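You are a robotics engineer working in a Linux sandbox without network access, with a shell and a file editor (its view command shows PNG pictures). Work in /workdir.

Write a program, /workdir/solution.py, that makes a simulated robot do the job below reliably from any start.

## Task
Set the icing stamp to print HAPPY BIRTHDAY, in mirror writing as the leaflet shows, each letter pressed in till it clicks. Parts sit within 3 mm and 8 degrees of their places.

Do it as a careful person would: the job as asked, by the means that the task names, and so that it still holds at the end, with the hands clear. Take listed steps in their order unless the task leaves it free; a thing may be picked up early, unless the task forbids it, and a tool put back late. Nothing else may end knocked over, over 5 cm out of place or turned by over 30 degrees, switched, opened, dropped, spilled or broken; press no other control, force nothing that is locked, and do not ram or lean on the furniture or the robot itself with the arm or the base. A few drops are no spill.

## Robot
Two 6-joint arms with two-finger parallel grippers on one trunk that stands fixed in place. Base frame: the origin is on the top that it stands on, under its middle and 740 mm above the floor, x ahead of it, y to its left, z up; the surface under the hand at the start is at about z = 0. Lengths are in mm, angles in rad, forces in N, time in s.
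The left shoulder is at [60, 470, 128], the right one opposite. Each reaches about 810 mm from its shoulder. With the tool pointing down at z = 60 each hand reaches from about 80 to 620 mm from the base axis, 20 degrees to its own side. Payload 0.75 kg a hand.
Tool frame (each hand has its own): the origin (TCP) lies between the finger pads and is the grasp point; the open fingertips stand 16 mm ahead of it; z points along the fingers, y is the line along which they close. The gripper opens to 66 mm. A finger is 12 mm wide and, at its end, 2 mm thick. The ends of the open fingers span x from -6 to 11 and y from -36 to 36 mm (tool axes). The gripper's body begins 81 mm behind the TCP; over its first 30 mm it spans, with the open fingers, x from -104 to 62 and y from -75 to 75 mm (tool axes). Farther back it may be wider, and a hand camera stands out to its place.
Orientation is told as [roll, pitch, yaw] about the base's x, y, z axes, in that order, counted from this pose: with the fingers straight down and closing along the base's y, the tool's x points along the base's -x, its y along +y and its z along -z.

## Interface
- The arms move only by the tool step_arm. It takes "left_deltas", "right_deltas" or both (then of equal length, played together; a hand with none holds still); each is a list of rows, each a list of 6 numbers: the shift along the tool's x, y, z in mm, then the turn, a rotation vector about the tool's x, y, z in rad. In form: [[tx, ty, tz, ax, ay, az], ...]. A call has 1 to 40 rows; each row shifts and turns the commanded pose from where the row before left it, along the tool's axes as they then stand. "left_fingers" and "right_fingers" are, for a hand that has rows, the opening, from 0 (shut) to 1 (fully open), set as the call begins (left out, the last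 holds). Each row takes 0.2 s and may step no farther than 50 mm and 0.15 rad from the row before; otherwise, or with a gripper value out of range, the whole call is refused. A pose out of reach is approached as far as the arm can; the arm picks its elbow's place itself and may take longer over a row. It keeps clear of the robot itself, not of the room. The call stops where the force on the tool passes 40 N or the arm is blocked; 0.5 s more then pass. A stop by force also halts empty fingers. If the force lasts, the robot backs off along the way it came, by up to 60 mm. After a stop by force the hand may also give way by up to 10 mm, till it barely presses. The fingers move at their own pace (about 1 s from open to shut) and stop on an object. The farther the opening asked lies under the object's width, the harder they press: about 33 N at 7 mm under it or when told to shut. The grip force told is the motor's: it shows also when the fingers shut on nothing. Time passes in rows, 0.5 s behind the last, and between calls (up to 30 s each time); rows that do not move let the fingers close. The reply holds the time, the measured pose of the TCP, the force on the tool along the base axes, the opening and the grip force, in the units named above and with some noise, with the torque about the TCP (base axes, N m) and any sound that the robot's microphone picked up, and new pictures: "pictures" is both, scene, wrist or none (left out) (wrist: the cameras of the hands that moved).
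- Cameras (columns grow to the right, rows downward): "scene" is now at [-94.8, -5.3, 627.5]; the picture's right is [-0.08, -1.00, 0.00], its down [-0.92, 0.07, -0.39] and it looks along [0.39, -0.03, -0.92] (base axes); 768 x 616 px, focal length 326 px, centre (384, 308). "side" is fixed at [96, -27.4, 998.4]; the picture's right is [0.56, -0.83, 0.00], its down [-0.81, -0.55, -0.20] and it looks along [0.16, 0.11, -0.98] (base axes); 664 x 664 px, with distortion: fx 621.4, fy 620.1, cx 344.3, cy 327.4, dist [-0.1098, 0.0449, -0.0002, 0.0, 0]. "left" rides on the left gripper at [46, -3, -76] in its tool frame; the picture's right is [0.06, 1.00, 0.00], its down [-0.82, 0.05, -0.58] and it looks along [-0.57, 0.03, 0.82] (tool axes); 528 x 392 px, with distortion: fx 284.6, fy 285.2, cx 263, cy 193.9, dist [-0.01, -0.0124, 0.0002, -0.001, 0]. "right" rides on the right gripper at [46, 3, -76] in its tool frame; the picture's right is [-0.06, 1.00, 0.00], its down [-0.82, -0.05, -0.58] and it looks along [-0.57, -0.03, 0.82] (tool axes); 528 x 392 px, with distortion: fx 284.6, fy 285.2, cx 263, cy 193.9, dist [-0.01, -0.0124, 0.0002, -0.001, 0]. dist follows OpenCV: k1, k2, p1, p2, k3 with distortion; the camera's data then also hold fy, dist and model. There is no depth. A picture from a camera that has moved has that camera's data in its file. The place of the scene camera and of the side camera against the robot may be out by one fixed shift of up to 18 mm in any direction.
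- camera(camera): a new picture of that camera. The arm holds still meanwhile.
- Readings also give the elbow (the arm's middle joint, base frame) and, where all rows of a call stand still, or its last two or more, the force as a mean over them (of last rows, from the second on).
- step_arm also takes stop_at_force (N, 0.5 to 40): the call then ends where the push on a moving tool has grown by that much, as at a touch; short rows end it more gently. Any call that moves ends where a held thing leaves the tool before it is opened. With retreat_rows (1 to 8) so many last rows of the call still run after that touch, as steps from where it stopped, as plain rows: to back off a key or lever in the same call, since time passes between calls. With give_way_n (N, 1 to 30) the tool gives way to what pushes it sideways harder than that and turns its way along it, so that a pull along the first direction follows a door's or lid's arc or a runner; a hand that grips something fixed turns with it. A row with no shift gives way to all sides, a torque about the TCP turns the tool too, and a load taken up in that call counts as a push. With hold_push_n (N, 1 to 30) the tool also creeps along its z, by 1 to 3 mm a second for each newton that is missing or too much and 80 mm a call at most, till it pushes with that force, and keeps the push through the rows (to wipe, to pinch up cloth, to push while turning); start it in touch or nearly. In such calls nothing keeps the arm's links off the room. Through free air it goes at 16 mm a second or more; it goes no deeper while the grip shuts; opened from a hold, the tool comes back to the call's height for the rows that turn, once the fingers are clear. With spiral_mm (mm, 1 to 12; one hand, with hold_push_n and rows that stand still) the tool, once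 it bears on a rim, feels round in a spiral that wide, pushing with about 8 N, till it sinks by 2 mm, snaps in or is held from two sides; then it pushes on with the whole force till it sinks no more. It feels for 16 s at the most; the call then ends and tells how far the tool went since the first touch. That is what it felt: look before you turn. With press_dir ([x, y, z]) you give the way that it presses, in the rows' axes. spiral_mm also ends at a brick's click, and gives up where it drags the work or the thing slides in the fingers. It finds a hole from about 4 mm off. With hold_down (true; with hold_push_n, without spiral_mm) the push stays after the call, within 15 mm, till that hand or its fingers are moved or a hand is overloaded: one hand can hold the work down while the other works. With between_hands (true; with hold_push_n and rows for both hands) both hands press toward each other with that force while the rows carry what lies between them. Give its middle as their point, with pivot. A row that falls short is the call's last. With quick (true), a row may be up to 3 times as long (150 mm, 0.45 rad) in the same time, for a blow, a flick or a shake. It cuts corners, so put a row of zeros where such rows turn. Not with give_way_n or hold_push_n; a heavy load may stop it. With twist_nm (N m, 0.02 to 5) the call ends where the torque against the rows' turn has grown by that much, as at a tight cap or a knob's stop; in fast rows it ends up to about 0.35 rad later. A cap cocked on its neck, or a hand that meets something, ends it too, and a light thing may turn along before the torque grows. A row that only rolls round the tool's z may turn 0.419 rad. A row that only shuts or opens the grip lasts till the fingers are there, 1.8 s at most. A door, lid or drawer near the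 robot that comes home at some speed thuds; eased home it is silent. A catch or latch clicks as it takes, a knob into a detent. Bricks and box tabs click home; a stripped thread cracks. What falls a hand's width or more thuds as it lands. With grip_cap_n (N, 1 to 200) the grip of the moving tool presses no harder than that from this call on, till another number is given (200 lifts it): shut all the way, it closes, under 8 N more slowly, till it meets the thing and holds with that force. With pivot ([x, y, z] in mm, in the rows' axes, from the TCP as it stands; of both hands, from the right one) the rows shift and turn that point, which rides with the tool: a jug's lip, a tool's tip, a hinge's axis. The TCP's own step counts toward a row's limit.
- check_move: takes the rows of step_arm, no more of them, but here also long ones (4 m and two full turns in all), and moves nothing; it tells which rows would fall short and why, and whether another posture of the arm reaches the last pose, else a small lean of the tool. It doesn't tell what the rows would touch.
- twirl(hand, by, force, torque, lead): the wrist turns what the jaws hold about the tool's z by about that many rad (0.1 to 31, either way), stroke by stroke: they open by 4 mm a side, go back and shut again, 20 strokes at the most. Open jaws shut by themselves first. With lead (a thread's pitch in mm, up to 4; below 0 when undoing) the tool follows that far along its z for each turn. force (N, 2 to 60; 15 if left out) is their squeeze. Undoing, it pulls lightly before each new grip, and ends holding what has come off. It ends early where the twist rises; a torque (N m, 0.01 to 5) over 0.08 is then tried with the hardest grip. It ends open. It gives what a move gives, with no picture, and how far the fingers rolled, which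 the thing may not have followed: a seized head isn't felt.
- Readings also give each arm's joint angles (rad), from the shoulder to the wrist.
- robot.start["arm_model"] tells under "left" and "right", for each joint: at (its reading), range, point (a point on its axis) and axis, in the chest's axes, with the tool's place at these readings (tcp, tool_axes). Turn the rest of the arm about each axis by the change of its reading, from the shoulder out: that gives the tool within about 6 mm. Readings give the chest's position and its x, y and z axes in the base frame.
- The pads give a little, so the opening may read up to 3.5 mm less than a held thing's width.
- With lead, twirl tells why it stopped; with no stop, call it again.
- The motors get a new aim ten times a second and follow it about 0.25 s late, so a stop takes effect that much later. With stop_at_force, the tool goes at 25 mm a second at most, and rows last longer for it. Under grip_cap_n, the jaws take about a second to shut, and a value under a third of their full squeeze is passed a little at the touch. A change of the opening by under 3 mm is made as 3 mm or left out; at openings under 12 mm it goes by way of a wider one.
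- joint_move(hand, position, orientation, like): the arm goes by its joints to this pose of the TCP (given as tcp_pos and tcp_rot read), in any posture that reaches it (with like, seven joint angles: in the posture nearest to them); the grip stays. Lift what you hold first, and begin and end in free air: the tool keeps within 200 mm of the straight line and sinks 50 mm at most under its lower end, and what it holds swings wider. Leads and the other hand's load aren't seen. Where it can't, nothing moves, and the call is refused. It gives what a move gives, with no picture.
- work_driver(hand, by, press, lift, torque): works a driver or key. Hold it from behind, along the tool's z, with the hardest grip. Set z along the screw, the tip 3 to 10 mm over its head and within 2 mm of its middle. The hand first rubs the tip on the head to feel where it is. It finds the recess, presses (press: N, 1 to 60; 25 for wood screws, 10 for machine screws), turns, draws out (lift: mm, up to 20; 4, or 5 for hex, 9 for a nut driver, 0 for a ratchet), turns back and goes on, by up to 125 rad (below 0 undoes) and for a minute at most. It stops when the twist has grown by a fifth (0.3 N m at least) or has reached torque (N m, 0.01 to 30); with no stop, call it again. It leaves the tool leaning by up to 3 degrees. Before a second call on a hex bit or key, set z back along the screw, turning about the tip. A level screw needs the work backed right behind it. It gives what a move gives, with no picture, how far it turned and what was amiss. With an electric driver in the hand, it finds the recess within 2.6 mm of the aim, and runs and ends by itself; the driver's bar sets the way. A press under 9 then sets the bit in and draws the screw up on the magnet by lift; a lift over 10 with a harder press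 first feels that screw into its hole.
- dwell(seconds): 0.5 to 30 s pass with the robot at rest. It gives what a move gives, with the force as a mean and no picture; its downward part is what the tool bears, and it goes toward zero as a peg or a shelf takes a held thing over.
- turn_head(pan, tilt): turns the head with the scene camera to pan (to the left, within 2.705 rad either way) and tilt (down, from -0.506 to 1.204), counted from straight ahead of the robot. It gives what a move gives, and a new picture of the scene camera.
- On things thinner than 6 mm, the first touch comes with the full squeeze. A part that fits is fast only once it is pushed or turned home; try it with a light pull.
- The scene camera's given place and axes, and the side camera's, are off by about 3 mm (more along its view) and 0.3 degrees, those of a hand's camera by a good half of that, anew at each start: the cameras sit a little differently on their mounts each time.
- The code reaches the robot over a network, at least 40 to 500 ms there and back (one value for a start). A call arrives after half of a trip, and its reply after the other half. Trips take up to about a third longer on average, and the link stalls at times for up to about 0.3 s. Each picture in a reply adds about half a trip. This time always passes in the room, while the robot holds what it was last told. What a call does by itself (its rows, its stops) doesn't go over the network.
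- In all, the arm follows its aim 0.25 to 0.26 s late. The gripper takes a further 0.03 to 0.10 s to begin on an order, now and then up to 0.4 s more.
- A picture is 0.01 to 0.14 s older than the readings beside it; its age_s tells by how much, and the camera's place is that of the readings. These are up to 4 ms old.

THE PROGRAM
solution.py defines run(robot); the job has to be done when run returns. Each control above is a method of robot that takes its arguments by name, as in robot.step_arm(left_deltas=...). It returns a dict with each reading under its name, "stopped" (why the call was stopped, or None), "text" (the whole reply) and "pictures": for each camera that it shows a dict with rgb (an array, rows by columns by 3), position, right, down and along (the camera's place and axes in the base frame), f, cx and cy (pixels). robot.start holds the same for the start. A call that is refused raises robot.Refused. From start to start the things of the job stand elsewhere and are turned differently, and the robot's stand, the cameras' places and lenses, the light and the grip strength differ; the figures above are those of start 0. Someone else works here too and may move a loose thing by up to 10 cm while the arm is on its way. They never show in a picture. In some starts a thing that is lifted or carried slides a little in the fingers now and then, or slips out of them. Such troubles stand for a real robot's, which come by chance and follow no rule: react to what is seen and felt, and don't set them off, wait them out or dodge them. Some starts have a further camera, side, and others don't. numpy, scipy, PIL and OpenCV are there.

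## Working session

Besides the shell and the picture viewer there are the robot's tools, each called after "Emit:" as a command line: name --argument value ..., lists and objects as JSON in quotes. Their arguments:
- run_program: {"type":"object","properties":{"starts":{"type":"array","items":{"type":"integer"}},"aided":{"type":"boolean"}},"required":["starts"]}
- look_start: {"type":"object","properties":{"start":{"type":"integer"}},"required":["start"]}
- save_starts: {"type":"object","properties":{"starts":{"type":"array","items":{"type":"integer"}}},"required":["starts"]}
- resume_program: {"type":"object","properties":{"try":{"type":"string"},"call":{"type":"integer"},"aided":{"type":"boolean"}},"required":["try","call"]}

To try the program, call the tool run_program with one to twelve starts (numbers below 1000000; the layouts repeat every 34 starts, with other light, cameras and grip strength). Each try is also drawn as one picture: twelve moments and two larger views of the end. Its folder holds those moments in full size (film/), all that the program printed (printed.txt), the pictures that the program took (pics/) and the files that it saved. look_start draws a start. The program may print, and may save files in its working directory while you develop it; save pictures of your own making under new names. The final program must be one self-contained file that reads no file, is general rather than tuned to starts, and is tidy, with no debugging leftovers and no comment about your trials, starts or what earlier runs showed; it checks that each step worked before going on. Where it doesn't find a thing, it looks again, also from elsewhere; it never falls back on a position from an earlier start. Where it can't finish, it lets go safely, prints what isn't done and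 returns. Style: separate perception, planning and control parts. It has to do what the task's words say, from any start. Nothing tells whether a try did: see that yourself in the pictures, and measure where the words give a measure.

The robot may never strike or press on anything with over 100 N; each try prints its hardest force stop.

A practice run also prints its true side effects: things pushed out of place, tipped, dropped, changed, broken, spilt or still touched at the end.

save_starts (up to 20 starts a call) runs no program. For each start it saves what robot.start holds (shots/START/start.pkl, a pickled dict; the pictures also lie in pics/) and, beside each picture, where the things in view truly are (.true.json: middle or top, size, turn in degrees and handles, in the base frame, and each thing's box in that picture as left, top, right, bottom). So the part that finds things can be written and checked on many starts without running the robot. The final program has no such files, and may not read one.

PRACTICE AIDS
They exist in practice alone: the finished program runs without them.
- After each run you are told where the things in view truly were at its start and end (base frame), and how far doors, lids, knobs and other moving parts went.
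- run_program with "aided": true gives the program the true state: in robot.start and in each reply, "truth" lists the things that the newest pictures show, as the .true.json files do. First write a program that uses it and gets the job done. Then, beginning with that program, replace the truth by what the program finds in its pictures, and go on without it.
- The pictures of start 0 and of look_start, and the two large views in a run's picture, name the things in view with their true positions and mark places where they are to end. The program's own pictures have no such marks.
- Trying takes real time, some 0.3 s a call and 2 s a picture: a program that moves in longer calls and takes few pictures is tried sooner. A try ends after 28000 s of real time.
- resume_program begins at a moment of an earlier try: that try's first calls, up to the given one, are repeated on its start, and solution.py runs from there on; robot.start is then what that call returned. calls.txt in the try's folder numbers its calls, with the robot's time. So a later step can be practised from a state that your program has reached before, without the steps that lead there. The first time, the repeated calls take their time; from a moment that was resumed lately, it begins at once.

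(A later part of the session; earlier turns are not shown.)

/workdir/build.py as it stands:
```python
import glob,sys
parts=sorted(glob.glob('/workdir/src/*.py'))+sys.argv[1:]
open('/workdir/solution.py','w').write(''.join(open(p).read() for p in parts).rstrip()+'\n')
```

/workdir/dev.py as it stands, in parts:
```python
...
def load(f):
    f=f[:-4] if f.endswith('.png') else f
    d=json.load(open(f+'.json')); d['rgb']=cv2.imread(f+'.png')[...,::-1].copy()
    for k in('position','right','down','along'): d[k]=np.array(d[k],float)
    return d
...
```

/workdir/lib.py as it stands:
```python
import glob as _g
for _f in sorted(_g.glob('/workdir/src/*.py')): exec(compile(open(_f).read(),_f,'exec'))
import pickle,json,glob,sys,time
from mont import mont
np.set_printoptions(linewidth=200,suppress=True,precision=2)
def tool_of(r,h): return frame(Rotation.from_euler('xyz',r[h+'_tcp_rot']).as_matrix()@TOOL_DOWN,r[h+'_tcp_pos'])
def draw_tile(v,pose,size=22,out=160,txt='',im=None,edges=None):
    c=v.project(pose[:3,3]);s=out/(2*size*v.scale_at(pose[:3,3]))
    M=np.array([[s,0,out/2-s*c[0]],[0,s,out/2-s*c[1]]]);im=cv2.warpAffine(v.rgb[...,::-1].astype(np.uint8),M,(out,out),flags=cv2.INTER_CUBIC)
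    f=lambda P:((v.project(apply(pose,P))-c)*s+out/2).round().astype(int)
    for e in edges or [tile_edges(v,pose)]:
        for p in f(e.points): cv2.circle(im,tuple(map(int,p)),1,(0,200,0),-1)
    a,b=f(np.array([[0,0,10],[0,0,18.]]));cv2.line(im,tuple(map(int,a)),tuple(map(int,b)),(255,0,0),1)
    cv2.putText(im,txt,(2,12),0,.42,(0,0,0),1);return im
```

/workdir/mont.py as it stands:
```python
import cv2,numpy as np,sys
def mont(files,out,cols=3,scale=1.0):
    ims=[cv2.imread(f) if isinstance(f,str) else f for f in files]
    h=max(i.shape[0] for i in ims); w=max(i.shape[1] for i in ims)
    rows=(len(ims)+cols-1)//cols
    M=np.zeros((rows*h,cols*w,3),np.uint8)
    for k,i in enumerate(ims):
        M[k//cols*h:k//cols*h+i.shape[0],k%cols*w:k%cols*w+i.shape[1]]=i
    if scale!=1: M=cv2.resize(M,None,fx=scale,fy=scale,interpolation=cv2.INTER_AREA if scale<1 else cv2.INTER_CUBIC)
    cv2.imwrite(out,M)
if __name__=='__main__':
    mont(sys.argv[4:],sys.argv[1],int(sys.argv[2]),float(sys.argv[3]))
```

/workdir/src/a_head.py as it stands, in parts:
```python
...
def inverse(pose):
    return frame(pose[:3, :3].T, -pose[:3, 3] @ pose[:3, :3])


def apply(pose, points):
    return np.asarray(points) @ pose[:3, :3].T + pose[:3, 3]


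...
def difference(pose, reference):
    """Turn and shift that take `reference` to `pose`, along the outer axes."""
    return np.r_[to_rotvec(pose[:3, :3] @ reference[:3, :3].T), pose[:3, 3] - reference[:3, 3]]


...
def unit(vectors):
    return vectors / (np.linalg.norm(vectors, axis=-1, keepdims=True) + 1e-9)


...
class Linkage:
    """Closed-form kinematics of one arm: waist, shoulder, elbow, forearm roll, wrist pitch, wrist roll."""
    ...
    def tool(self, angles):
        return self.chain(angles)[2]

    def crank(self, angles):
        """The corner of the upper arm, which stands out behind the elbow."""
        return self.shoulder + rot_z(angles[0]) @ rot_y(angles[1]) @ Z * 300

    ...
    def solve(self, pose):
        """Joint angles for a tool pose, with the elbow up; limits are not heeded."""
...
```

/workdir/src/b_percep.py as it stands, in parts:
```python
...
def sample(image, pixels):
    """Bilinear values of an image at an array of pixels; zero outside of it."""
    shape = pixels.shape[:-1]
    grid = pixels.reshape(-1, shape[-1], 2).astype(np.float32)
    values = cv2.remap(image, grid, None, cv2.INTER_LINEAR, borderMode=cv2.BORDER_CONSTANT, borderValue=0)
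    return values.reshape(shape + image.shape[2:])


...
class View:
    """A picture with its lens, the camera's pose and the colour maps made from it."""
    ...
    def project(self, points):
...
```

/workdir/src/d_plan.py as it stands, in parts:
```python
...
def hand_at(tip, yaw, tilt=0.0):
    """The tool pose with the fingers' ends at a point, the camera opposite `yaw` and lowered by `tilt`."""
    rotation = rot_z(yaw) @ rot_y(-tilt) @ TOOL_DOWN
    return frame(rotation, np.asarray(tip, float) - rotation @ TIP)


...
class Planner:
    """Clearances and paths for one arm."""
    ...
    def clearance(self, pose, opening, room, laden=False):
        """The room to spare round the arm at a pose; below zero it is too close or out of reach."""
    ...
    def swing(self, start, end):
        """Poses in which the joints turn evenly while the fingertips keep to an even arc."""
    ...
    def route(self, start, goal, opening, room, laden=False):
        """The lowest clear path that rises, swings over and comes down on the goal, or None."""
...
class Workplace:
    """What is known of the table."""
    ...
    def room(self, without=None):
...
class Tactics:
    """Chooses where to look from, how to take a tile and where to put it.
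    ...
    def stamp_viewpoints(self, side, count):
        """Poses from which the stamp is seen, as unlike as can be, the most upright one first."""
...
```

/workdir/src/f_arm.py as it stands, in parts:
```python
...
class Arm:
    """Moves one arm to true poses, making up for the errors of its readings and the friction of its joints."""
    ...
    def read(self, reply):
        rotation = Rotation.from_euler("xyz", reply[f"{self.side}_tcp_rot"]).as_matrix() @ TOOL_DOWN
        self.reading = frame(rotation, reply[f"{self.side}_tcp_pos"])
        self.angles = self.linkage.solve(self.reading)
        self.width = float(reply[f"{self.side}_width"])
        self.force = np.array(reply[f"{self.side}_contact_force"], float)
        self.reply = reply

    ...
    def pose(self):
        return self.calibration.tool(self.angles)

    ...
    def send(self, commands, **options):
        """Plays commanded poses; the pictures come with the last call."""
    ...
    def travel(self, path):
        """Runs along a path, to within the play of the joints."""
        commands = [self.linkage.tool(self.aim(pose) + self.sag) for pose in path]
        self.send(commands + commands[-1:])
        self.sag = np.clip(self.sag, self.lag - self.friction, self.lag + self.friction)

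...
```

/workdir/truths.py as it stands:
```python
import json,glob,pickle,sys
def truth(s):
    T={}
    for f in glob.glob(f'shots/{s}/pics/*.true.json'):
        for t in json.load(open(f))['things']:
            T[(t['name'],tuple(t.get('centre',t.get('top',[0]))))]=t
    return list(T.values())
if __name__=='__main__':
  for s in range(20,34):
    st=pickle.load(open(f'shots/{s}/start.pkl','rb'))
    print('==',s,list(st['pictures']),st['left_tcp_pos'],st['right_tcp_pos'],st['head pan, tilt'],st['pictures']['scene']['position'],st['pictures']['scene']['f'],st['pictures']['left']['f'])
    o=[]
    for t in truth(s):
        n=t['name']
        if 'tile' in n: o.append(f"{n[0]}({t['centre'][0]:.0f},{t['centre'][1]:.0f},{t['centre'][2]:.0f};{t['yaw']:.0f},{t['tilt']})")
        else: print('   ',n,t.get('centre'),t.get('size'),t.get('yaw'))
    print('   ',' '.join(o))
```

```bash
cd /workdir && cat > k1.py <<'E'
exec(open('lib.py').read())
K=Linkage('left')
for d in ['008_start10','008_start13']:
    q,out=pickle.load(open(f'runs/{d}/log.pkl','rb'))
    def J(q):
        return np.array([difference(K.tool(q+1e-5*e),K.tool(q))/1e-5 for e in np.eye(6)]).T
    A=[];B=[]
    for tag,qc,qm,_,F in out:
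        A.append((qc-qm)*1e3);B.append(F)
    A=np.array(A);B=np.array(B)
    j=J(q);j=np.r_[j[3:]/1000,j[:3]]
    Ji=np.linalg.inv(j.T)[:3]   # F = Ji tau
    # F = -Ji K lag + c
    M=np.concatenate([np.c_[-Ji*a/1e3,np.eye(3)] for a in A]);y=B.ravel()
    x=np.linalg.lstsq(M,y,rcond=None)[0];print(x,np.std(M@x-y),np.std(B,0));print(A.std(0),A.mean(0))
E
python k1.py
```

```text
[  68.44  198.12  111.92   -0.   -108.52   -5.7    -1.91    2.04    2.  ] 1.7204367995686907 [5.63 6.08 0.78]
[4.3  7.6  6.36 3.69 3.72 4.52] [-1.81 -7.29 -2.28 -3.72 -1.5  -0.34]
[  72.15  219.78   67.61   -0.   -124.16  -24.38   -1.99    2.71    1.17] 1.660081513013638 [5.01 5.3  0.69]
[5.9  7.55 4.92 2.92 4.36 5.77] [ 1.12 -6.76 -0.75 -5.82  0.18  3.2 ]
```

```bash
cd /workdir && cat > e4.py <<'E'
import pickle
def run(robot):
    out=[]
    rng=np.random.default_rng(0)
    for side,P in (('left',hand_at((290,170,120),-1.5)),('left',hand_at((330,420,120),0.5))):
        L=Arm(robot,side) if not out else L
        K=L.linkage
        q=K.solve(P);L.travel(L.planner.swing(L.pose,P))
        for k in range(16):
            qc=q+rng.uniform(-1,1,6)*.03
            L.send([K.tool(qc)]*3);out.append((q,qc,L.angles,L.force,np.array(L.reply['left_wrist_torque'])))
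    pickle.dump(out,open('log.pkl','wb'))
E
python build.py e4.py
```

```text
(no output)
```

Emit:
run_program --starts '[13,5]' --aided true

```text
start 13: the program ran to its end; ended at 47 s after 34 calls; force stops 0; side effects: none; picture: runs/010_start13/film.png
truly, at the start (base frame, mm): icing stamp middle [297.0, 84.0, 17.0], turned -178.0 degrees; h-letter tile middle [422.0, 458.0, 8.0], turned -140.0 degrees; a-letter tile middle [253.0, 342.0, 8.0], turned 135.0 degrees; p-letter tile middle [486.0, -134.0, 8.0], turned 106.0 degrees; p-letter tile middle [336.0, 299.0, 8.0], turned -101.0 degrees; y-letter tile middle [163.0, -53.0, 8.0], turned -55.0 degrees; b-letter tile middle [335.0, 239.0, 8.0], turned 72.0 degrees; i-letter tile middle [384.0, -167.0, 8.0], turned 166.0 degrees; r-letter tile middle [489.0, 305.0, 8.0], turned -45.0 degrees; t-letter tile middle [246.0, 458.0, 8.0], turned -124.0 degrees; h-letter tile middle [226.0, -108.0, 8.0], turned -64.0 degrees; d-letter tile middle [293.0, 406.0, 8.0], turned -151.0 degrees; a-letter tile middle [430.0, 214.0, 8.0], turned 69.0 degrees; y-letter tile middle [480.0, -43.0, 8.0], turned 49.0 degrees; roller handle middle [385.0, -460.0, 103.0], turned -90.0 degrees; zigzag ring middle [356.0, -588.0, 5.0], turned 90.0 degrees
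truly, at the end (base frame, mm): icing stamp middle [297.0, 84.0, 17.0], turned -178.0 degrees; h-letter tile middle [422.0, 458.0, 8.0], turned -140.0 degrees; a-letter tile middle [253.0, 342.0, 8.0], turned 135.0 degrees; p-letter tile middle [486.0, -134.0, 8.0], turned 106.0 degrees; p-letter tile middle [336.0, 299.0, 8.0], turned -101.0 degrees; y-letter tile middle [163.0, -53.0, 8.0], turned -55.0 degrees; b-letter tile middle [335.0, 239.0, 8.0], turned 72.0 degrees; i-letter tile middle [384.0, -167.0, 8.0], turned 166.0 degrees; r-letter tile middle [489.0, 305.0, 8.0], turned -45.0 degrees; t-letter tile middle [246.0, 458.0, 8.0], turned -124.0 degrees; h-letter tile middle [226.0, -108.0, 8.0], turned -64.0 degrees; d-letter tile middle [293.0, 406.0, 8.0], turned -151.0 degrees; a-letter tile middle [430.0, 214.0, 8.0], turned 69.0 degrees; y-letter tile middle [480.0, -43.0, 8.0], turned 49.0 degrees; e-letter tile middle [338.0, 354.0, 11.0], turned 85.0 degrees; roller handle middle [385.0, -460.0, 103.0], turned -90.0 degrees

start 5: the program ran to its end; ended at 46 s after 34 calls; force stops 0; side effects: none; picture: runs/010_start5/film.png
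truly, at the start (base frame, mm): icing stamp middle [358.0, 165.0, 17.0], turned -97.0 degrees; h-letter tile middle [469.0, 189.0, 8.0], turned -92.0 degrees; a-letter tile middle [314.0, 410.0, 8.0], turned 176.0 degrees; p-letter tile middle [463.0, 114.0, 8.0], turned 12.0 degrees; p-letter tile middle [145.0, 114.0, 8.0], turned -54.0 degrees; y-letter tile middle [329.0, 300.0, 8.0], turned -147.0 degrees; b-letter tile middle [220.0, 69.0, 8.0], turned -114.0 degrees; i-letter tile middle [133.0, 0.0, 8.0], turned 106.0 degrees; r-letter tile middle [409.0, 357.0, 8.0], turned 170.0 degrees; t-letter tile middle [165.0, 333.0, 8.0], turned 104.0 degrees; h-letter tile middle [196.0, 139.0, 8.0], turned 68.0 degrees; d-letter tile middle [488.0, 430.0, 8.0], turned -49.0 degrees; a-letter tile middle [218.0, 253.0, 8.0], turned 119.0 degrees; y-letter tile middle [244.0, 165.0, 8.0], turned -107.0 degrees; roller handle middle [385.0, -460.0, 103.0], turned -90.0 degrees; zigzag ring middle [356.0, -588.0, 5.0], turned 90.0 degrees
truly, at the end (base frame, mm): icing stamp middle [358.0, 165.0, 17.0], turned -97.0 degrees; h-letter tile middle [469.0, 189.0, 8.0], turned -92.0 degrees; a-letter tile middle [314.0, 410.0, 8.0], turned 176.0 degrees; p-letter tile middle [463.0, 114.0, 8.0], turned 12.0 degrees; p-letter tile middle [145.0, 114.0, 8.0], turned -54.0 degrees; y-letter tile middle [329.0, 300.0, 8.0], turned -147.0 degrees; b-letter tile middle [220.0, 69.0, 8.0], turned -114.0 degrees; i-letter tile middle [133.0, 0.0, 8.0], turned 106.0 degrees; r-letter tile middle [409.0, 357.0, 8.0], turned 170.0 degrees; t-letter tile middle [165.0, 333.0, 8.0], turned 104.0 degrees; h-letter tile middle [196.0, 139.0, 8.0], turned 68.0 degrees; d-letter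 tile middle [488.0, 430.0, 8.0], turned -49.0 degrees; a-letter tile middle [218.0, 253.0, 8.0], turned 119.0 degrees; y-letter tile middle [244.0, 165.0, 8.0], turned -107.0 degrees; e-letter tile middle [338.0, 354.0, 11.0], turned 85.0 degrees; roller handle middle [385.0, -460.0, 103.0], turned -90.0 degrees
```

```bash
cd /workdir && cat > k2.py <<'E'
exec(open('lib.py').read())
K=Linkage('left')
def J(q):
    j=np.array([difference(K.tool(q+1e-5*e),K.tool(q))/1e-5 for e in np.eye(6)]).T
    return np.r_[j[3:]/1000,j[:3]]
for d in ['010_start13','010_start5']:
  out=pickle.load(open(f'runs/{d}/log.pkl','rb'))
  for o in (out[:16],out[16:]):
    lag=np.array([a[1]-a[2] for a in o]);tau=np.array([J(a[2]).T@np.r_[a[3],a[4]] for a in o])
    r=[]
    for i in range(6):
        p=np.polyfit(lag[:,i],-tau[:,i],1);r.append((p[0],-p[1]/p[0]*1e3,np.std(np.polyval(p,lag[:,i])+tau[:,i]),lag[:,i].std()*1e3))
    print(np.array(r).T)
E
python k2.py
```

```text
[[ 51.64  92.91 174.45  11.56  70.3   15.59]
 [  1.51  -7.24   6.14 -11.48  -3.22   3.39]
 [  0.18   0.95   1.2    0.21   0.96   0.06]
 [  5.11   7.13   8.37   3.01   3.43   4.65]]
[[ 41.1   57.32 194.63  14.05  55.68  13.14]
 [  0.45   1.64  -5.03   8.1   -1.18  -3.47]
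 [  0.14   0.67   0.95   0.18   0.79   0.07]
 [  6.12   5.66   7.24   2.86   3.53   5.92]]
[[ 29.24  55.75 172.3  -26.85 -10.96  10.89]
 [  2.28  -5.68  -2.57 -15.26   1.15   2.62]
 [  0.27   0.99   1.11   0.19   1.     0.06]
 [  5.45  10.01   9.45   1.88   5.49   4.96]]
[[ 42.52  66.63 268.68  21.94 108.28  10.55]
 [ -3.56  -1.09   0.99  -2.04  -4.01  -2.43]
 [  0.29   0.67   0.91   0.27   0.87   0.08]
 [  4.61   7.22   6.26   3.69   2.47   6.08]]
```

```bash
cd /workdir && cat mont.py && rm -f v/a.png && python - <<'E'
import cv2,numpy as np
ims=[cv2.imread(f'runs/009_start13/pics/{c:03d}_left.png') for c in (249,252,258,343)]
print([i is None for i in ims])
ims=[cv2.resize(i,None,fx=1.4,fy=1.4,interpolation=cv2.INTER_CUBIC) for i in ims]
cv2.imwrite('v/a.png',np.vstack([np.hstack(ims[:2]),np.hstack(ims[2:])]))
E
```

```text
import cv2,numpy as np,sys
def mont(files,out,cols=3,scale=1.0):
    ims=[cv2.imread(f) if isinstance(f,str) else f for f in files]
    h=max(i.shape[0] for i in ims); w=max(i.shape[1] for i in ims)
    rows=(len(ims)+cols-1)//cols
    M=np.zeros((rows*h,cols*w,3),np.uint8)
    for k,i in enumerate(ims):
        M[k//cols*h:k//cols*h+i.shape[0],k%cols*w:k%cols*w+i.shape[1]]=i
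    if scale!=1: M=cv2.resize(M,None,fx=scale,fy=scale,interpolation=cv2.INTER_AREA if scale<1 else cv2.INTER_CUBIC)
    cv2.imwrite(out,M)
if __name__=='__main__':
    mont(sys.argv[4:],sys.argv[1],int(sys.argv[2]),float(sys.argv[3]))
[True, True, False, True][ WARN:0@0.014] global loadsave.cpp:275 findDecoder imread_('runs/009_start13/pics/249_left.png'): can't open/read file: check file path/integrity
[ WARN:0@0.014] global loadsave.cpp:275 findDecoder imread_('runs/009_start13/pics/252_left.png'): can't open/read file: check file path/integrity
[ WARN:0@0.023] global loadsave.cpp:275 findDecoder imread_('runs/009_start13/pics/343_left.png'): can't open/read file: check file path/integrity
Traceback (most recent call last):
  File "<stdin>", line 4, in <module>
cv2.error: OpenCV(4.12.0) /io/opencv/modules/imgproc/src/resize.cpp:4208: error: (-215:Assertion failed) !ssize.empty() in function 'resize'
```

View /workdir/v/a.png

```text
The path /workdir/v/a.png does not exist. Please provide a valid path.
```

```bash
cd /workdir && ls runs/009_start13/pics | grep png | tr '\n' ' ' | sed 's/_left.png//g' | cut -c1-900; python - <<'E'
import pickle
L=pickle.load(open('runs/009_start13/log.pkl','rb'));print(len(L),[(l['call'],l['where'][:5]) for l in L][-60:])
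E
```

```text
000 000_right.png 000_scene.png 000_side.png 004_scene.png 007 011 014 017 020 022 025 027 031 034 039_right.png 042_right.png 045_right.png 048_right.png 052_right.png 055_right.png 059 062 065 077 082 093 095 098 100 103 105 118 120 135 137 140 154 156 168 170 184 186 194 196 198 210 212 215 228 230 242 244 246 258 260 267 272 283 285 292 295 301 305_right.png 307_right.png 318_right.png 322 336 339 342_right.png 345 362 364 366 368 380 382 391 393 399 402 409 416 424 426 438 442 454 456 466 470 482 485 487 499 501 515 517 525 530 535 538 540 551 553 555 557 571 573 585 587 594 597 610 612 614 627 629 641 643 652 655 661 664 672 674 680 682 690 692 705 708_scene.png 
126 [(315, 'carry'), (317, 'take'), (319, 'inspe'), (321, 'take'), (332, 'carry'), (334, 'take'), (343, 'sight'), (345, 'sight'), (350, 'inser'), (353, 'take'), (360, 'sight'), (367, 'sight'), (374, 'inser'), (376, 'take'), (387, 'sight'), (391, 'sight'), (403, 'inser'), (405, 'take'), (414, 'sight'), (418, 'sight'), (430, 'inser'), (432, 'inspe'), (434, 'take'), (446, 'carry'), (448, 'take'), (461, 'carry'), (463, 'take'), (471, 'sight'), (476, 'sight'), (481, 'inser'), (483, 'inspe'), (485, 'take'), (496, 'carry'), (498, 'inspe'), (500, 'inspe'), (502, 'take'), (515, 'carry'), (517, 'take'), (529, 'carry'), (531, 'take'), (538, 'sight'), (541, 'sight'), (553, 'inser'), (555, 'inspe'), (557, 'take'), (570, 'carry'), (572, 'take'), (583, 'carry'), (585, 'take'), (594, 'sight'), (597, 'sight'), (603, 'inser'), (605, 'take'), (613, 'sight'), (615, 'sight'), (621, 'inser'), (623, 'take'), (631, 'sight'), (633, 'sight'), (645, 'inser')]
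```

```bash
cd /workdir && cat >> lib.py <<'E'

def load_log(d):
    L=pickle.load(open(f'runs/{d}/log.pkl','rb'))
    files=[f for f in sorted(glob.glob(f'runs/{d}/pics/*.png'),key=lambda f:int(f.split('/')[-1].split('_')[0])) if not f.split('/')[-1].startswith('000') and (f.endswith('left.png') or f.endswith('right.png'))]
    for l,f in zip(L,files): l['file']=f
    if len(files)!=len(L): print('count',len(files),len(L))
    return {l['call']:l for l in L}
def view_of(l):
    p=dict(l['pic']);p['rgb']=cv2.imread(l['file'])[...,::-1].copy();return View(p,l['pose']@l['mount'])
E
rm -f v/a.png; python - <<'E'
exec(open('lib.py').read())
L=load_log('009_start13')
mont([L[c]['file'] for c in (249,252,258,343)],'v/a.png',2,1.4)
E
```

```text
(no output)
```

View /workdir/v/a.png

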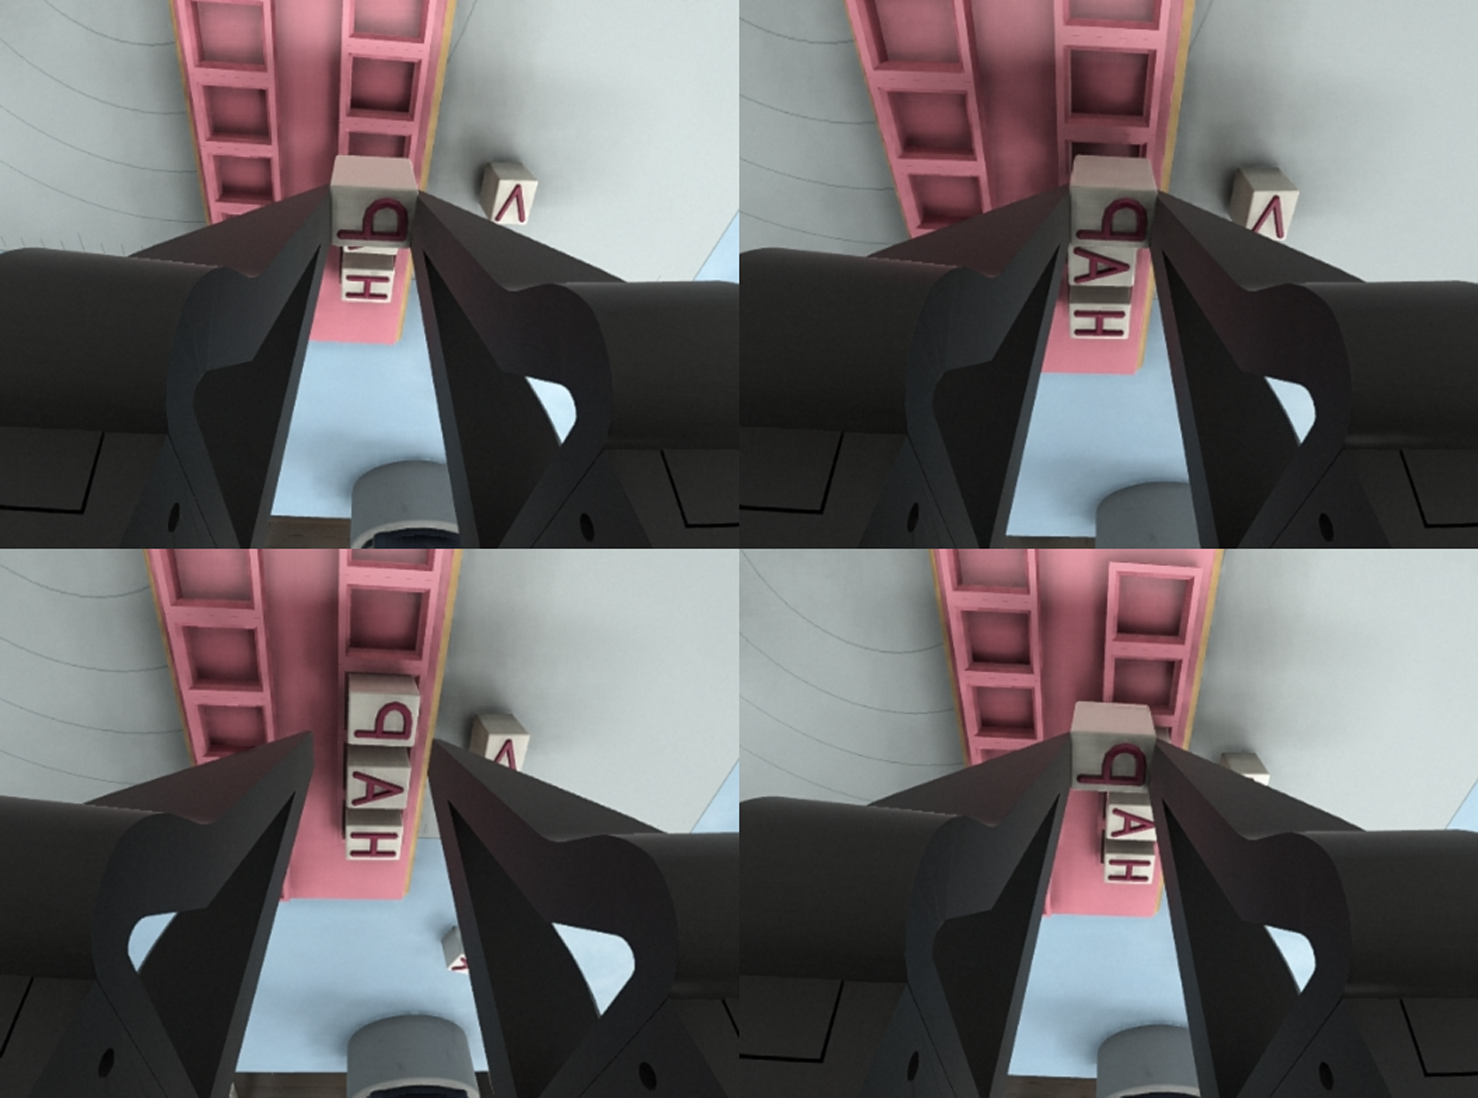

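```bash
cd /workdir && rm -f v/a.png; python - <<'E'
exec(open('lib.py').read())
L=load_log('009_start13')
cs=[c for c,l in L.items() if l['where']=='calibrate'];print(cs)
ims=[]
for c in (cs[2],cs[5],cs[7],cs[8]):
    l=L[c];v=view_of(l);P=l['fits'][-1][2]
    p=v.project(apply(P,[-70,0,25])).astype(int);im=cv2.imread(l['file']);im=cv2.copyMakeBorder(im,100,100,100,100,0)
    ims.append(cv2.resize(im[p[1]+20:p[1]+180,p[0]:p[0]+200],None,fx=3.5,fy=3.5,interpolation=cv2.INTER_CUBIC))
mont(ims,'v/a.png',2,1)
E
```

```text
[5, 8, 10, 12, 14, 16, 18, 20, 22, 24, 27, 29, 31, 33, 36, 38]Traceback (most recent call last):
  File "<stdin>", line 8, in <module>
cv2.error: OpenCV(4.12.0) /io/opencv/modules/imgproc/src/resize.cpp:4208: error: (-215:Assertion failed) !ssize.empty() in function 'resize'
```

View /workdir/v/a.png

```text
The path /workdir/v/a.png does not exist. Please provide a valid path.
```

```bash
cd /workdir && rm -f v/a.png; python - <<'E'
exec(open('lib.py').read())
L=load_log('009_start13')
cs=[c for c,l in L.items() if l['where']=='calibrate']
ims=[]
for c in cs:
    l=L[c];v=view_of(l);P=l['fits'][-1][2]
    for x in (-75,75):
        p=v.project(apply(P,[x,0,25])).astype(int);im=cv2.imread(l['file'])
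        if 90<p[0]<430 and 70<p[1]<200: ims.append(cv2.resize(im[p[1]-70:p[1]+70,p[0]-90:p[0]+90],None,fx=3,fy=3,interpolation=cv2.INTER_CUBIC))
print(len(ims));mont(ims[:6],'v/a.png',3,1)
E
```

```text
18
```

View /workdir/v/a.png

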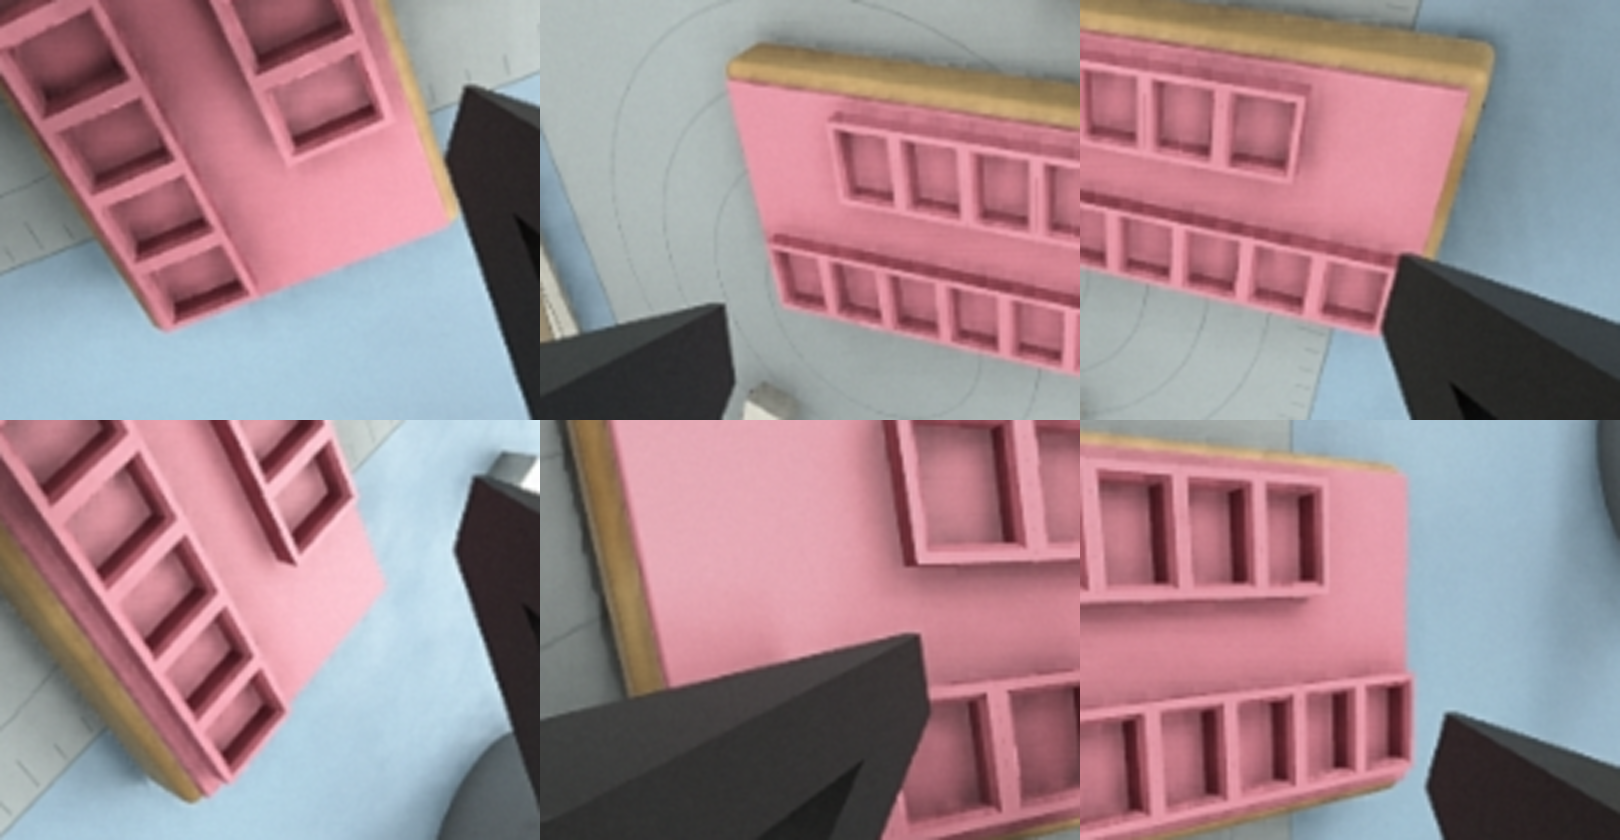

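```bash
cd /workdir && cat > g1.py <<'E'
exec(open('lib.py').read())
data=[]
for d in ('009_start13','009_start10','007_start13','007_start10'):
    try: L=load_log(d)
    except Exception as e: print(d,e);continue
    for c,l in L.items():
        if l['where']=='calibrate' and l['fits']: data.append((view_of(l),l['fits'][-1][2]))
print(len(data))
def scan(name,axis,sign,lats,zs,along,resp,cond):
    S=np.zeros((len(lats),len(zs)));n=0
    for v,P in data:
        eye=apply(inverse(P),v.pose[:3,3])
        if not cond(sign*eye[axis]-lats.mean(),eye[2]-zs.mean()): continue
        n+=1
        pts=np.zeros((len(lats),len(zs),len(along),3));pts[...,axis]=sign*lats[:,None,None];pts[...,2]=zs[None,:,None];pts[...,1-axis]=along
        px=v.project(apply(P,pts));o=np.zeros(3);o[axis]=sign*.3;t=np.zeros(3);t[1-axis]=.3
        tt=unit(v.project(apply(P,pts+t))-px);nn=np.stack([-tt[...,1],tt[...,0]],-1);nn*=np.sign(((v.project(apply(P,pts+o))-px)*nn).sum(-1,keepdims=True))
        ok=sample(v.lit,px+4*nn)*sample(v.lit,px-4*nn)>.9
        S+=(resp(v,px-.5*nn,px+.5*nn)*ok).sum(-1)
    i,j=np.unravel_index(S.argmax(),S.shape);print(name,n,'lat',lats[i].round(2),'z',zs[j].round(2),S.max().round(1))
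red=lambda v,a,b:sample(v.redness,a)-sample(v.redness,b)+(sample(v.tones,b)[...,1]-sample(v.tones,a)[...,1])*.0
def pk(v,a,b):
    f=lambda p:(lambda c:(c[...,0]+c[...,2]-2*c[...,1])/(c.sum(-1)+30))(sample(v.rgb,p))
    return f(a)-f(b)
gr=lambda v,a,b:np.log((sample(v.rgb,a)[...,1]+5)/(sample(v.rgb,b)[...,1]+5))
zs=np.arange(14,36,.2)
for s in (1,-1):
    scan(f'plate x{s} top',0,s,np.arange(90,102,.1),zs,np.linspace(0,36,12),pk,lambda a,b:a<0)
    scan(f'plate x{s} bottom',0,s,np.arange(90,102,.1),zs,np.linspace(0,36,12),pk,lambda a,b:a>5)
    scan(f'plate y{s} bottom',1,s,np.arange(36,46,.1),zs,np.linspace(-90,90,30),pk,lambda a,b:a>5)
scan(f'plate y top',1,1,np.arange(36,46,.1),zs,np.r_[np.linspace(-90,-70,8),np.linspace(70,90,8)],pk,lambda a,b:a<0)
zs=np.arange(31,35,.1)
for s in (1,-1):
    scan(f'short frame x{s}',0,s,np.arange(56,60,.05),zs,np.linspace(14,34,12),gr,lambda a,b:1)
    scan(f'long frame x{s}',0,s,np.arange(90.5,94,.05),zs,np.linspace(-34,-14,12),gr,lambda a,b:1)
scan('short inner y',1,-1,np.arange(-12.5,-9,.05),zs,np.linspace(-55,55,30),gr,lambda a,b:1)
scan('short outer y',1,1,np.arange(35.5,39,.05),zs,np.linspace(-55,55,30),gr,lambda a,b:a>0)
scan('long inner y',1,1,np.arange(-12.5,-9,.05),zs,np.linspace(-85,85,30),gr,lambda a,b:1)
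scan('long outer y',1,-1,np.arange(35.5,39,.05),zs,np.linspace(-85,85,30),gr,lambda a,b:a>0)
E
python g1.py
```

```text
007_start13 list indices must be integers or slices, not str
007_start10 list indices must be integers or slices, not str
25
plate x1 top 22 lat 98.0 z 25.2 7.1
plate x1 bottom 2 lat 99.5 z 30.2 0.6
plate y1 bottom 8 lat 42.4 z 25.4 9.1
plate x-1 top 20 lat 96.1 z 29.8 4.0
plate x-1 bottom 5 lat 97.9 z 17.8 1.3
plate y-1 bottom 6 lat 41.9 z 24.0 7.3
plate y top 15 lat 41.2 z 27.4 5.5
short frame x1 25 lat 57.4 z 33.8 9.8
long frame x1 25 lat 93.85 z 34.9 -1.8
short frame x-1 25 lat 58.2 z 33.8 35.2
long frame x-1 25 lat 93.0 z 34.9 5.7
short inner y 25 lat -9.85 z 33.9 132.0
short outer y 11 lat 38.1 z 34.9 40.1
long inner y 25 lat -10.55 z 33.6 95.7
long outer y 6 lat 38.0 z 34.8 35.4
```

```bash
cd /workdir && python - <<'E'
s=open('g1.py').read();s=s[:s.index("zs=np.arange(14,36,.2)")].replace(",'007_start13','007_start10'","")
exec(s)
zs=np.array([26.])
for s in (1,-1):
    scan(f'plate x{s} top',0,s,np.arange(90,102,.1),zs,np.linspace(0,36,12),pk,lambda a,b:a<0)
    scan(f'plate x{s} bottom',0,s,np.array([98.]),np.arange(10,28,.2),np.linspace(0,36,12),pk,lambda a,b:a>.15*b)
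    scan(f'plate y{s} bottom',1,s,np.array([42.]),np.arange(10,28,.2),np.linspace(-90,90,30),pk,lambda a,b:a>.15*b)
scan(f'plate y top',1,1,np.arange(36,46,.1),zs,np.r_[np.linspace(-90,-70,8),np.linspace(70,90,8)],pk,lambda a,b:a<0)
zs=np.array([33.])
for s in (1,-1):
    scan(f'short frame x{s}',0,s,np.arange(56,60,.05),zs,np.linspace(14,34,12),gr,lambda a,b:1)
    scan(f'long frame x{s}',0,s,np.arange(90.5,94,.05),zs,np.linspace(-34,-14,12),pk,lambda a,b:a<-.5*b)
scan('short inner y',1,-1,np.arange(-12.5,-9,.05),zs,np.linspace(-55,55,30),gr,lambda a,b:a>0)
scan('short inner y',1,-1,np.arange(-12.5,-9,.05),zs,np.linspace(-55,55,30),gr,lambda a,b:a<0)
scan('short outer y',1,1,np.arange(35.5,39,.05),zs,np.linspace(-55,55,30),gr,lambda a,b:a>0)
scan('long inner y',1,1,np.arange(-12.5,-9,.05),zs,np.linspace(-85,85,30),gr,lambda a,b:a>0)
scan('long inner y',1,1,np.arange(-12.5,-9,.05),zs,np.linspace(-85,85,30),gr,lambda a,b:a<0)
scan('long outer y',1,-1,np.arange(35.5,39,.05),zs,np.linspace(-85,85,30),gr,lambda a,b:a>0)
E
```

```text
25
plate x1 top 22 lat 97.7 z 26.0 6.9
plate x1 bottom 1 lat 98.0 z 25.0 0.6
plate y1 bottom 3 lat 42.0 z 24.6 4.8
plate x-1 top 20 lat 99.2 z 26.0 3.9
plate x-1 bottom 2 lat 98.0 z 18.0 0.4
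plate y-1 bottom 6 lat 42.0 z 24.4 7.2
plate y top 15 lat 41.4 z 26.0 5.3
short frame x1 25 lat 57.35 z 33.0 7.8
long frame x1 14 lat 92.5 z 33.0 5.9
short frame x-1 25 lat 58.05 z 33.0 33.4
long frame x-1 15 lat 92.95 z 33.0 4.7
short inner y 12 lat -10.1 z 33.0 89.1
short inner y 13 lat -9.7 z 33.0 36.2
short outer y 11 lat 37.35 z 33.0 31.3
long inner y 16 lat -10.8 z 33.0 85.2
long inner y 9 lat -9.9 z 33.0 11.4
long outer y 6 lat 37.3 z 33.0 33.3
```

```bash
cd /workdir && tail -5 runs/009_start10/trace.txt | cut -c1-600; tail -30 runs/009_start10/printed.txt | cut -c1-300; python - <<'E'
exec(open('lib.py').read())
L=load_log('009_start10');K=Linkage('left')
for c,l in L.items(): print(c,l['angles'],K.crank(l['angles']),l['pose'][:3,3])
print(l['stamp'])
E
cat sim_plan.py
```

```text
[16]    calibrate stamp (194, 249) [ 0.1  1.4  0.2 -1.   0.8  1. ]
[18]    calibrate stamp (224, 250) [-0.4  0.3 -0.  -0.7 -1.  -0.5]
[20]    calibrate stamp (197, 250) [ 0.2  0.6 -0.  -0.3  0.6  1.1]
[22]    calibrate stamp (151, 210) [ 0.1 -0.7  0.1  0.5 -0.   1.3]
[23]    reply stopped in row 27 (left hand): the arm was blocked (upper arm on something outside); the commanded pose is now the measured one ['the left upper arm leant on something, up to 40 N', 'hardest press of base, trunk or arm so far: 36 N', 'stops so far: 1', 'stopped in row 27 (left hand): the arm was blocked (upper arm on something outside); the commanded pose is now the measured one']
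Traceback (most recent call last):
  File "solution.py", line 1471, in run
    job.prepare()
    ~~~~~~~~~~~^^
  File "solution.py", line 1249, in prepare
    self.use("left")
    ~~~~~~~~^^^^^^^^
  File "solution.py", line 1231, in use
    self.calibrate(self.arms[side])
    ~~~~~~~~~~~~~~^^^^^^^^^^^^^^^^^
  File "solution.py", line 1428, in g
    r=f(*a,**k);show(r,*a,**k);return r
  File "solution.py", line 1262, in calibrate
    arm.go(pose, workplace.room())
    ~~~~~~^^^^^^^^^^^^^^^^^^^^^^^^
  File "solution.py", line 1199, in go
    self.travel(path)
    ~~~~~~~~~~~^^^^^^
  File "solution.py", line 1159, in travel
    self.send(commands + commands[-1:])
    ~~~~~~~~~^^^^^^^^^^^^^^^^^^^^^^^^^^
  File "solution.py", line 1150, in send
    raise Setback(f"the {self.side} arm was stopped: {self.reply['stopped']}")
<run_path>.Setback: the left arm was stopped: stopped in row 27 (left hand): the arm was blocked (upper arm on something outside); the commanded pose is now the measured one
5 [-0.96  0.05  1.83  0.01  1.27  2.63] [ 69.48 456.54 427.55] [269.  177.6 132.6]
8 [-1.    0.52  1.27 -0.04  1.84 -2.57] [141.03 345.15 388.47] [281.77 133.88 117.  ]
10 [-0.41 -0.16  2.36 -0.94  0.98 -2.48] [ 14.78 489.4  423.94] [277.28 239.45 110.93]
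12 [-1.31 -0.18  2.22  0.45  0.98 -2.29] [ 46.53 520.78 423.36] [207.95 183.61 118.26]
14 [-0.41  0.19  1.75 -0.62  1.66 -0.16] [113.06 446.82 422.36] [311.74 235.97 152.9 ]
16 [-1.49  0.25  1.83  0.6   1.54  0.22] [ 66.23 394.7  418.33] [202.24 154.76 109.05]
18 [-0.65 -0.24  2.27 -0.48  0.98  0.62] [  3.71 512.79 419.55] [252.66 231.48 119.71]
20 [-0.95  0.41  1.4  -0.01  1.81  0.94] [130.13 371.99 402.73] [281.21 158.7  127.01]
22 [-1.55 -0.17  2.37  0.9   0.99  2.58] [ 58.85 521.46 423.55] [193.33 182.97 111.71]
[[ -0.03   1.     0.   255.92]
 [ -1.    -0.03   0.   179.88]
 [  0.     0.     1.     0.  ]
 [  0.     0.     0.     1.  ]]
exec(open('lib.py').read())
from truths import truth
rng=np.random.default_rng(int(sys.argv[3]) if len(sys.argv)>3 else 0)
for s in range(int(sys.argv[1]),int(sys.argv[2])):
    t0=time.time();T=truth(s);t=[t for t in T if t['name']=='icing stamp'][0]
    W=Workplace(stamp=frame(rot_z(t['yaw']*DEG),[*t['centre'][:2],0]))
    dx=[50,0,50,0,50,100,100,100,0,100,0,50,100,100,50,100,50,50,100,100,50,100,0,50,50,50,100,100,50,50,50,50,50,100][s];dy=50*(s in(3,9,19,22,33))
    W.leaflets=[(443+dx,-66+dy,368+dy),(443+dx,-520,-254+dy)]
    true={}
    for t in T:
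        if 'tile' in t['name'] and t['tilt']:
            k=Tile(np.array(t['centre'][:2],float));W.tiles.append(k)
            true[k]=(frame(rot_z(rng.uniform(0,6.28))@rot_y(np.pi/2)@rot_z(np.pi*rng.integers(2)),[*t['centre'][:2],8]),t['name'][0].upper())
    for l,x,y in(('E',238,354),('V',177,0),('L',304,-54)):
        k=Tile(np.array([x+dx,y+dy],float));W.tiles.append(k);true[k]=(frame(rot_z(1.57),[*k.spot,10]),l)
    P={h:Planner(Linkage(h)) for h in('left','right')};Ta=Tactics(P,W)
    out=[len(Ta.stamp_viewpoints('left',10)),len(Ta.stamp_viewpoints('right',8))]
    at={'left':hand_at((250,470,320),0),'right':hand_at((290,-420,320),.2)};hi=[]
    def go(side,goal,op,room,laden=False):
        p=P[side].route(at[side],goal,op,room,laden)
        if p is None: out.append(f'NOROUTE{side[0]}{apply(at[side],TIP).round()}{apply(goal,TIP).round()}')
        elif laden: hi.append(max(apply(x,TIP)[2] for x in p))
        at[side]=goal
    def do(k,idx):
        m=Ta.move(k,idx)
        if m is None: out.append(f'FAIL{k.spot.round()}');return False
        g=m.grip;go(g.side,backed(k.pose@g.hold,30),g.opening,W.room());go(g.side,backed(m.place@g.hold,30),20,W.room(k),True)
        out.append(g.side[0]+('U' if is_upright(m.place) else 's')+(f'({g.spare:.0f})' if g.spare<3 else ''));k.put(levelled(m.place));return True
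    for i,l in enumerate(TEXT):
        while not any(k.letter==l for k in W.tiles):
            c=[k for k in W.tiles if k.letter is None and not k.setbacks]
            if not c: break
            k=min(c,key=lambda k:np.linalg.norm(k.spot-W.stamp[:2,3]));v=Ta.viewpoint(k.spot,[])
            if v is None: out.append(f'NOVIEW{k.spot}')
            else: go(v[0],v[1],66,W.room())
            k.put(true[k][0])
            while not is_upright(k.pose):
                if not do(k,None): k.setbacks=1;break
            else: k.letter=true[k][1]
        c=[k for k in W.tiles if k.letter==l]
        if not c: out.append('MISSING');continue
        k=c[0];g=Ta.setting_grip(k,i)
        if g is None:
            out.append('re');do(k,i);g=Ta.setting_grip(k,i)
        if g is None: out.append('NOSET')
        else:
            tl=np.arccos(-g.hold[2,2])/DEG;out.append(l+(f'{tl:.0f}' if tl>1 else '')+'.')
            go('left',backed(k.pose@g.hold,30),g.opening,W.room());go('left',W.stamp@socket_pose(i,30)@g.hold,20,W.room(k),True)
        W.tiles.remove(k);W.seated.append(i)
    print(s,f'{time.time()-t0:.0f}s',*out,'high',[int(h) for h in hi if h>90],flush=True)
```

```bash
cd /workdir && python - <<'E'
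exec(open('lib.py').read())
L=load_log('009_start10');K=Linkage('left');l=L[22]
W=Workplace(stamp=l['stamp'],leaflets=[(423,-86,388)]);P={h:Planner(Linkage(h)) for h in('left','right')};Ta=Tactics(P,W)
vs=Ta.stamp_viewpoints('left',10);print(K.solve(vs[-2]),K.solve(vs[-1]))
p=P['left'].route(l['pose'],vs[-1],66,W.room())
for i,x in enumerate(p): 
    a=K.solve(x);print(i,a,K.crank(a),round(P['left'].clearance(x,66,W.room())),x[:3,3]) if i%3==0 else 0
E
grep -o '"text.\{0,300\}' runs/009_start10/calls.txt | tail -1; tail -2 runs/009_start10/calls.txt; ls runs/009_start10/film
```

```text
[-1.56 -0.18  2.38  0.92  0.94  2.52] [-0.15 -0.97  2.45 -0.56  1.18  2.66]
0 [-1.56 -0.18  2.37  0.92  0.94  2.52] [ 59.17 522.44 423.38] 44 [193.33 182.97 111.71]
3 [-1.46 -0.15  2.19  0.71  1.12  2.49] [ 55.03 515.02 424.56] 51 [209.34 187.93 137.03]
6 [-1.33 -0.13  2.02  0.52  1.27  2.48] [ 50.41 508.26 425.4 ] 58 [226.38 194.39 162.71]
9 [-1.16 -0.12  1.87  0.33  1.4   2.48] [ 45.93 502.57 425.9 ] 63 [243.95 202.91 188.45]
12 [-0.99 -0.11  1.75  0.13  1.5   2.49] [ 41.61 497.71 426.15] 68 [261.42 213.64 213.92]
15 [-0.86 -0.11  1.69  0.    1.56  2.58] [ 38.77 494.72 426.23] 71 [272.78 222.22 230.62]
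18 [-0.78 -0.22  1.8  -0.08  1.48  2.63] [ 14.4  515.1  421.06] 51 [268.17 242.15 230.44]
21 [-0.65 -0.38  1.97 -0.19  1.37  2.62] [-29.23 538.12 406.21] 28 [258.99 270.68 229.84]
24 [-0.51 -0.56  2.14 -0.31  1.27  2.62] [-79.65 548.76 381.56] 17 [247.39 297.74 228.87]
27 [-0.36 -0.76  2.3  -0.43  1.2   2.63] [-133.53  542.13  345.58] 19 [233.57 323.01 227.59]
30 [-0.15 -0.97  2.45 -0.56  1.18  2.66] [-185.14  508.2   296.66] 34 [217.83 346.27 226.05]
22 70.9 s step_arm
23 76.9 s step_arm
00_0s.png
01_5s.png
02_7s.png
03_25s.png
04_34s.png
05_41s.png
06_48s.png
07_53s.png
08_58s.png
09_70s.png
10_77s.png
11_77s.png
```

View /workdir/runs/009_start10/film/11_77s.png

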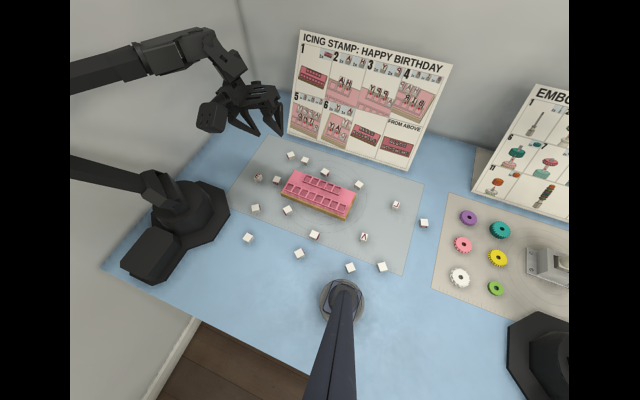

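```bash
cd /workdir && sed -n 20,80p runs/009_start13/trace.txt | grep -v settle | cut -c1-200 | head -40; rm -f v/a.png; python - <<'E'
exec(open('lib.py').read())
L=load_log('009_start13')
ims=[]
for c in (73,75,315,317):
    v=view_of(L[c]);im=cv2.imread(L[c]['file'])
    for k,g,r in L[c]['fits']:
        p=v.project(np.r_[g[:2],10] if g.ndim==1 else g[:3,3]).astype(int);cv2.circle(im,tuple(map(int,p)),3,(0,255,0),1)
    ims.append(im)
mont(ims,'v/a.png',2,1.3)
E
```

```text
[38] calibrated right 6 [-0.3 -0.9  1.1  1.4 -0.   0.3]
[41]    inspect rest (48, 49) [-6.3  2.4 11.2]
[41]    evidence [79.1 -7.1  0.  -9.3]
[41]    read V
[43]    inspect rest (22, 28) [ 0.2 -0.5  9. ]
[43]    evidence [ 21.9  -7.9  -8.8 -10. ]
[43] move [332.1 233.6] None ('left', 23.9, 's', array([334., 216.]))
[45]    take tile (42, 49) [ 0.7  0.3  0.5  0.2 -0.8 -0.7]
[56]    carry tile (41, 49) [-0.2  0.2  0.4  0.8 -0.2  0.8]
[56] move [334.8 215.8] None ('left', 20.8, 'U', array([334., 216.]))
[59]    take tile (41, 47) [-1.2 -2.1 -0.9 -0.5 -0.9  0.3]
[69]    carry tile (46, 49) [ 0.3 -0.6  0.7  3.  -0.8 -0.3]
[69]    read B
[71]    inspect rest (63, 63) [-10.   -0.8  11.8]
[71]    evidence [ 71.3  -5.5   0.  -19.9]
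[71]    read L
[73]    inspect rest None 
[75]    inspect rest None 
[75] SETBACK no tile is to be made out at [427. 210.]
[77]    inspect rest (39, 49) [-2.4  2.8  8.7]
[77]    evidence [ -9.9  -6.  -10.2  38. ]
[77] move [156.7 -56.6] None ('left', 37.2, 's', array([136., -18.]))
[79]    take tile (42, 49) [-0.7 -0.6  0.1 -0.   0.1  0.3]
[90]    carry tile (40, 48) [ 0.5  1.  -0.8  0.2  0.2  2.5]
[90] move [136.2 -17.8] None ('left', 19.4, 'U', array([136., -18.]))
[92]    take tile (45, 45) [ 0.6  1.3  1.6 -1.4  0.9  0.1]
[105]    carry tile (46, 49) [0.6 0.1 1.  0.9 0.3 0.8]
[105]    read Y
[107]    inspect rest (22, 28) [-2.9  1.6  9.8]
[107]    evidence [-10.7 -10.   -7.7  16.4]
[107] move [ 219.9 -113.1] None ('left', 59.9, 's', array([208., -72.]))
[109]    take tile (42, 49) [ 0.5 -0.  -1.1 -0.3  0.2  0.3]
[122]    carry tile (45, 49) [-0.6 -0.7 -1.   1.8  0.3  0.6]
[122] move [209.8 -71.7] None ('left', 8.5, 'U', array([208., -18.]))
[124]    take tile (47, 49) [-0.8 -1.9 -0.1  0.6 -0.4  0.6]
[135]    carry tile (49, 49) [-0.1  0.2  0.1 -3.5 -1.2  0.6]
[135]    read H
```

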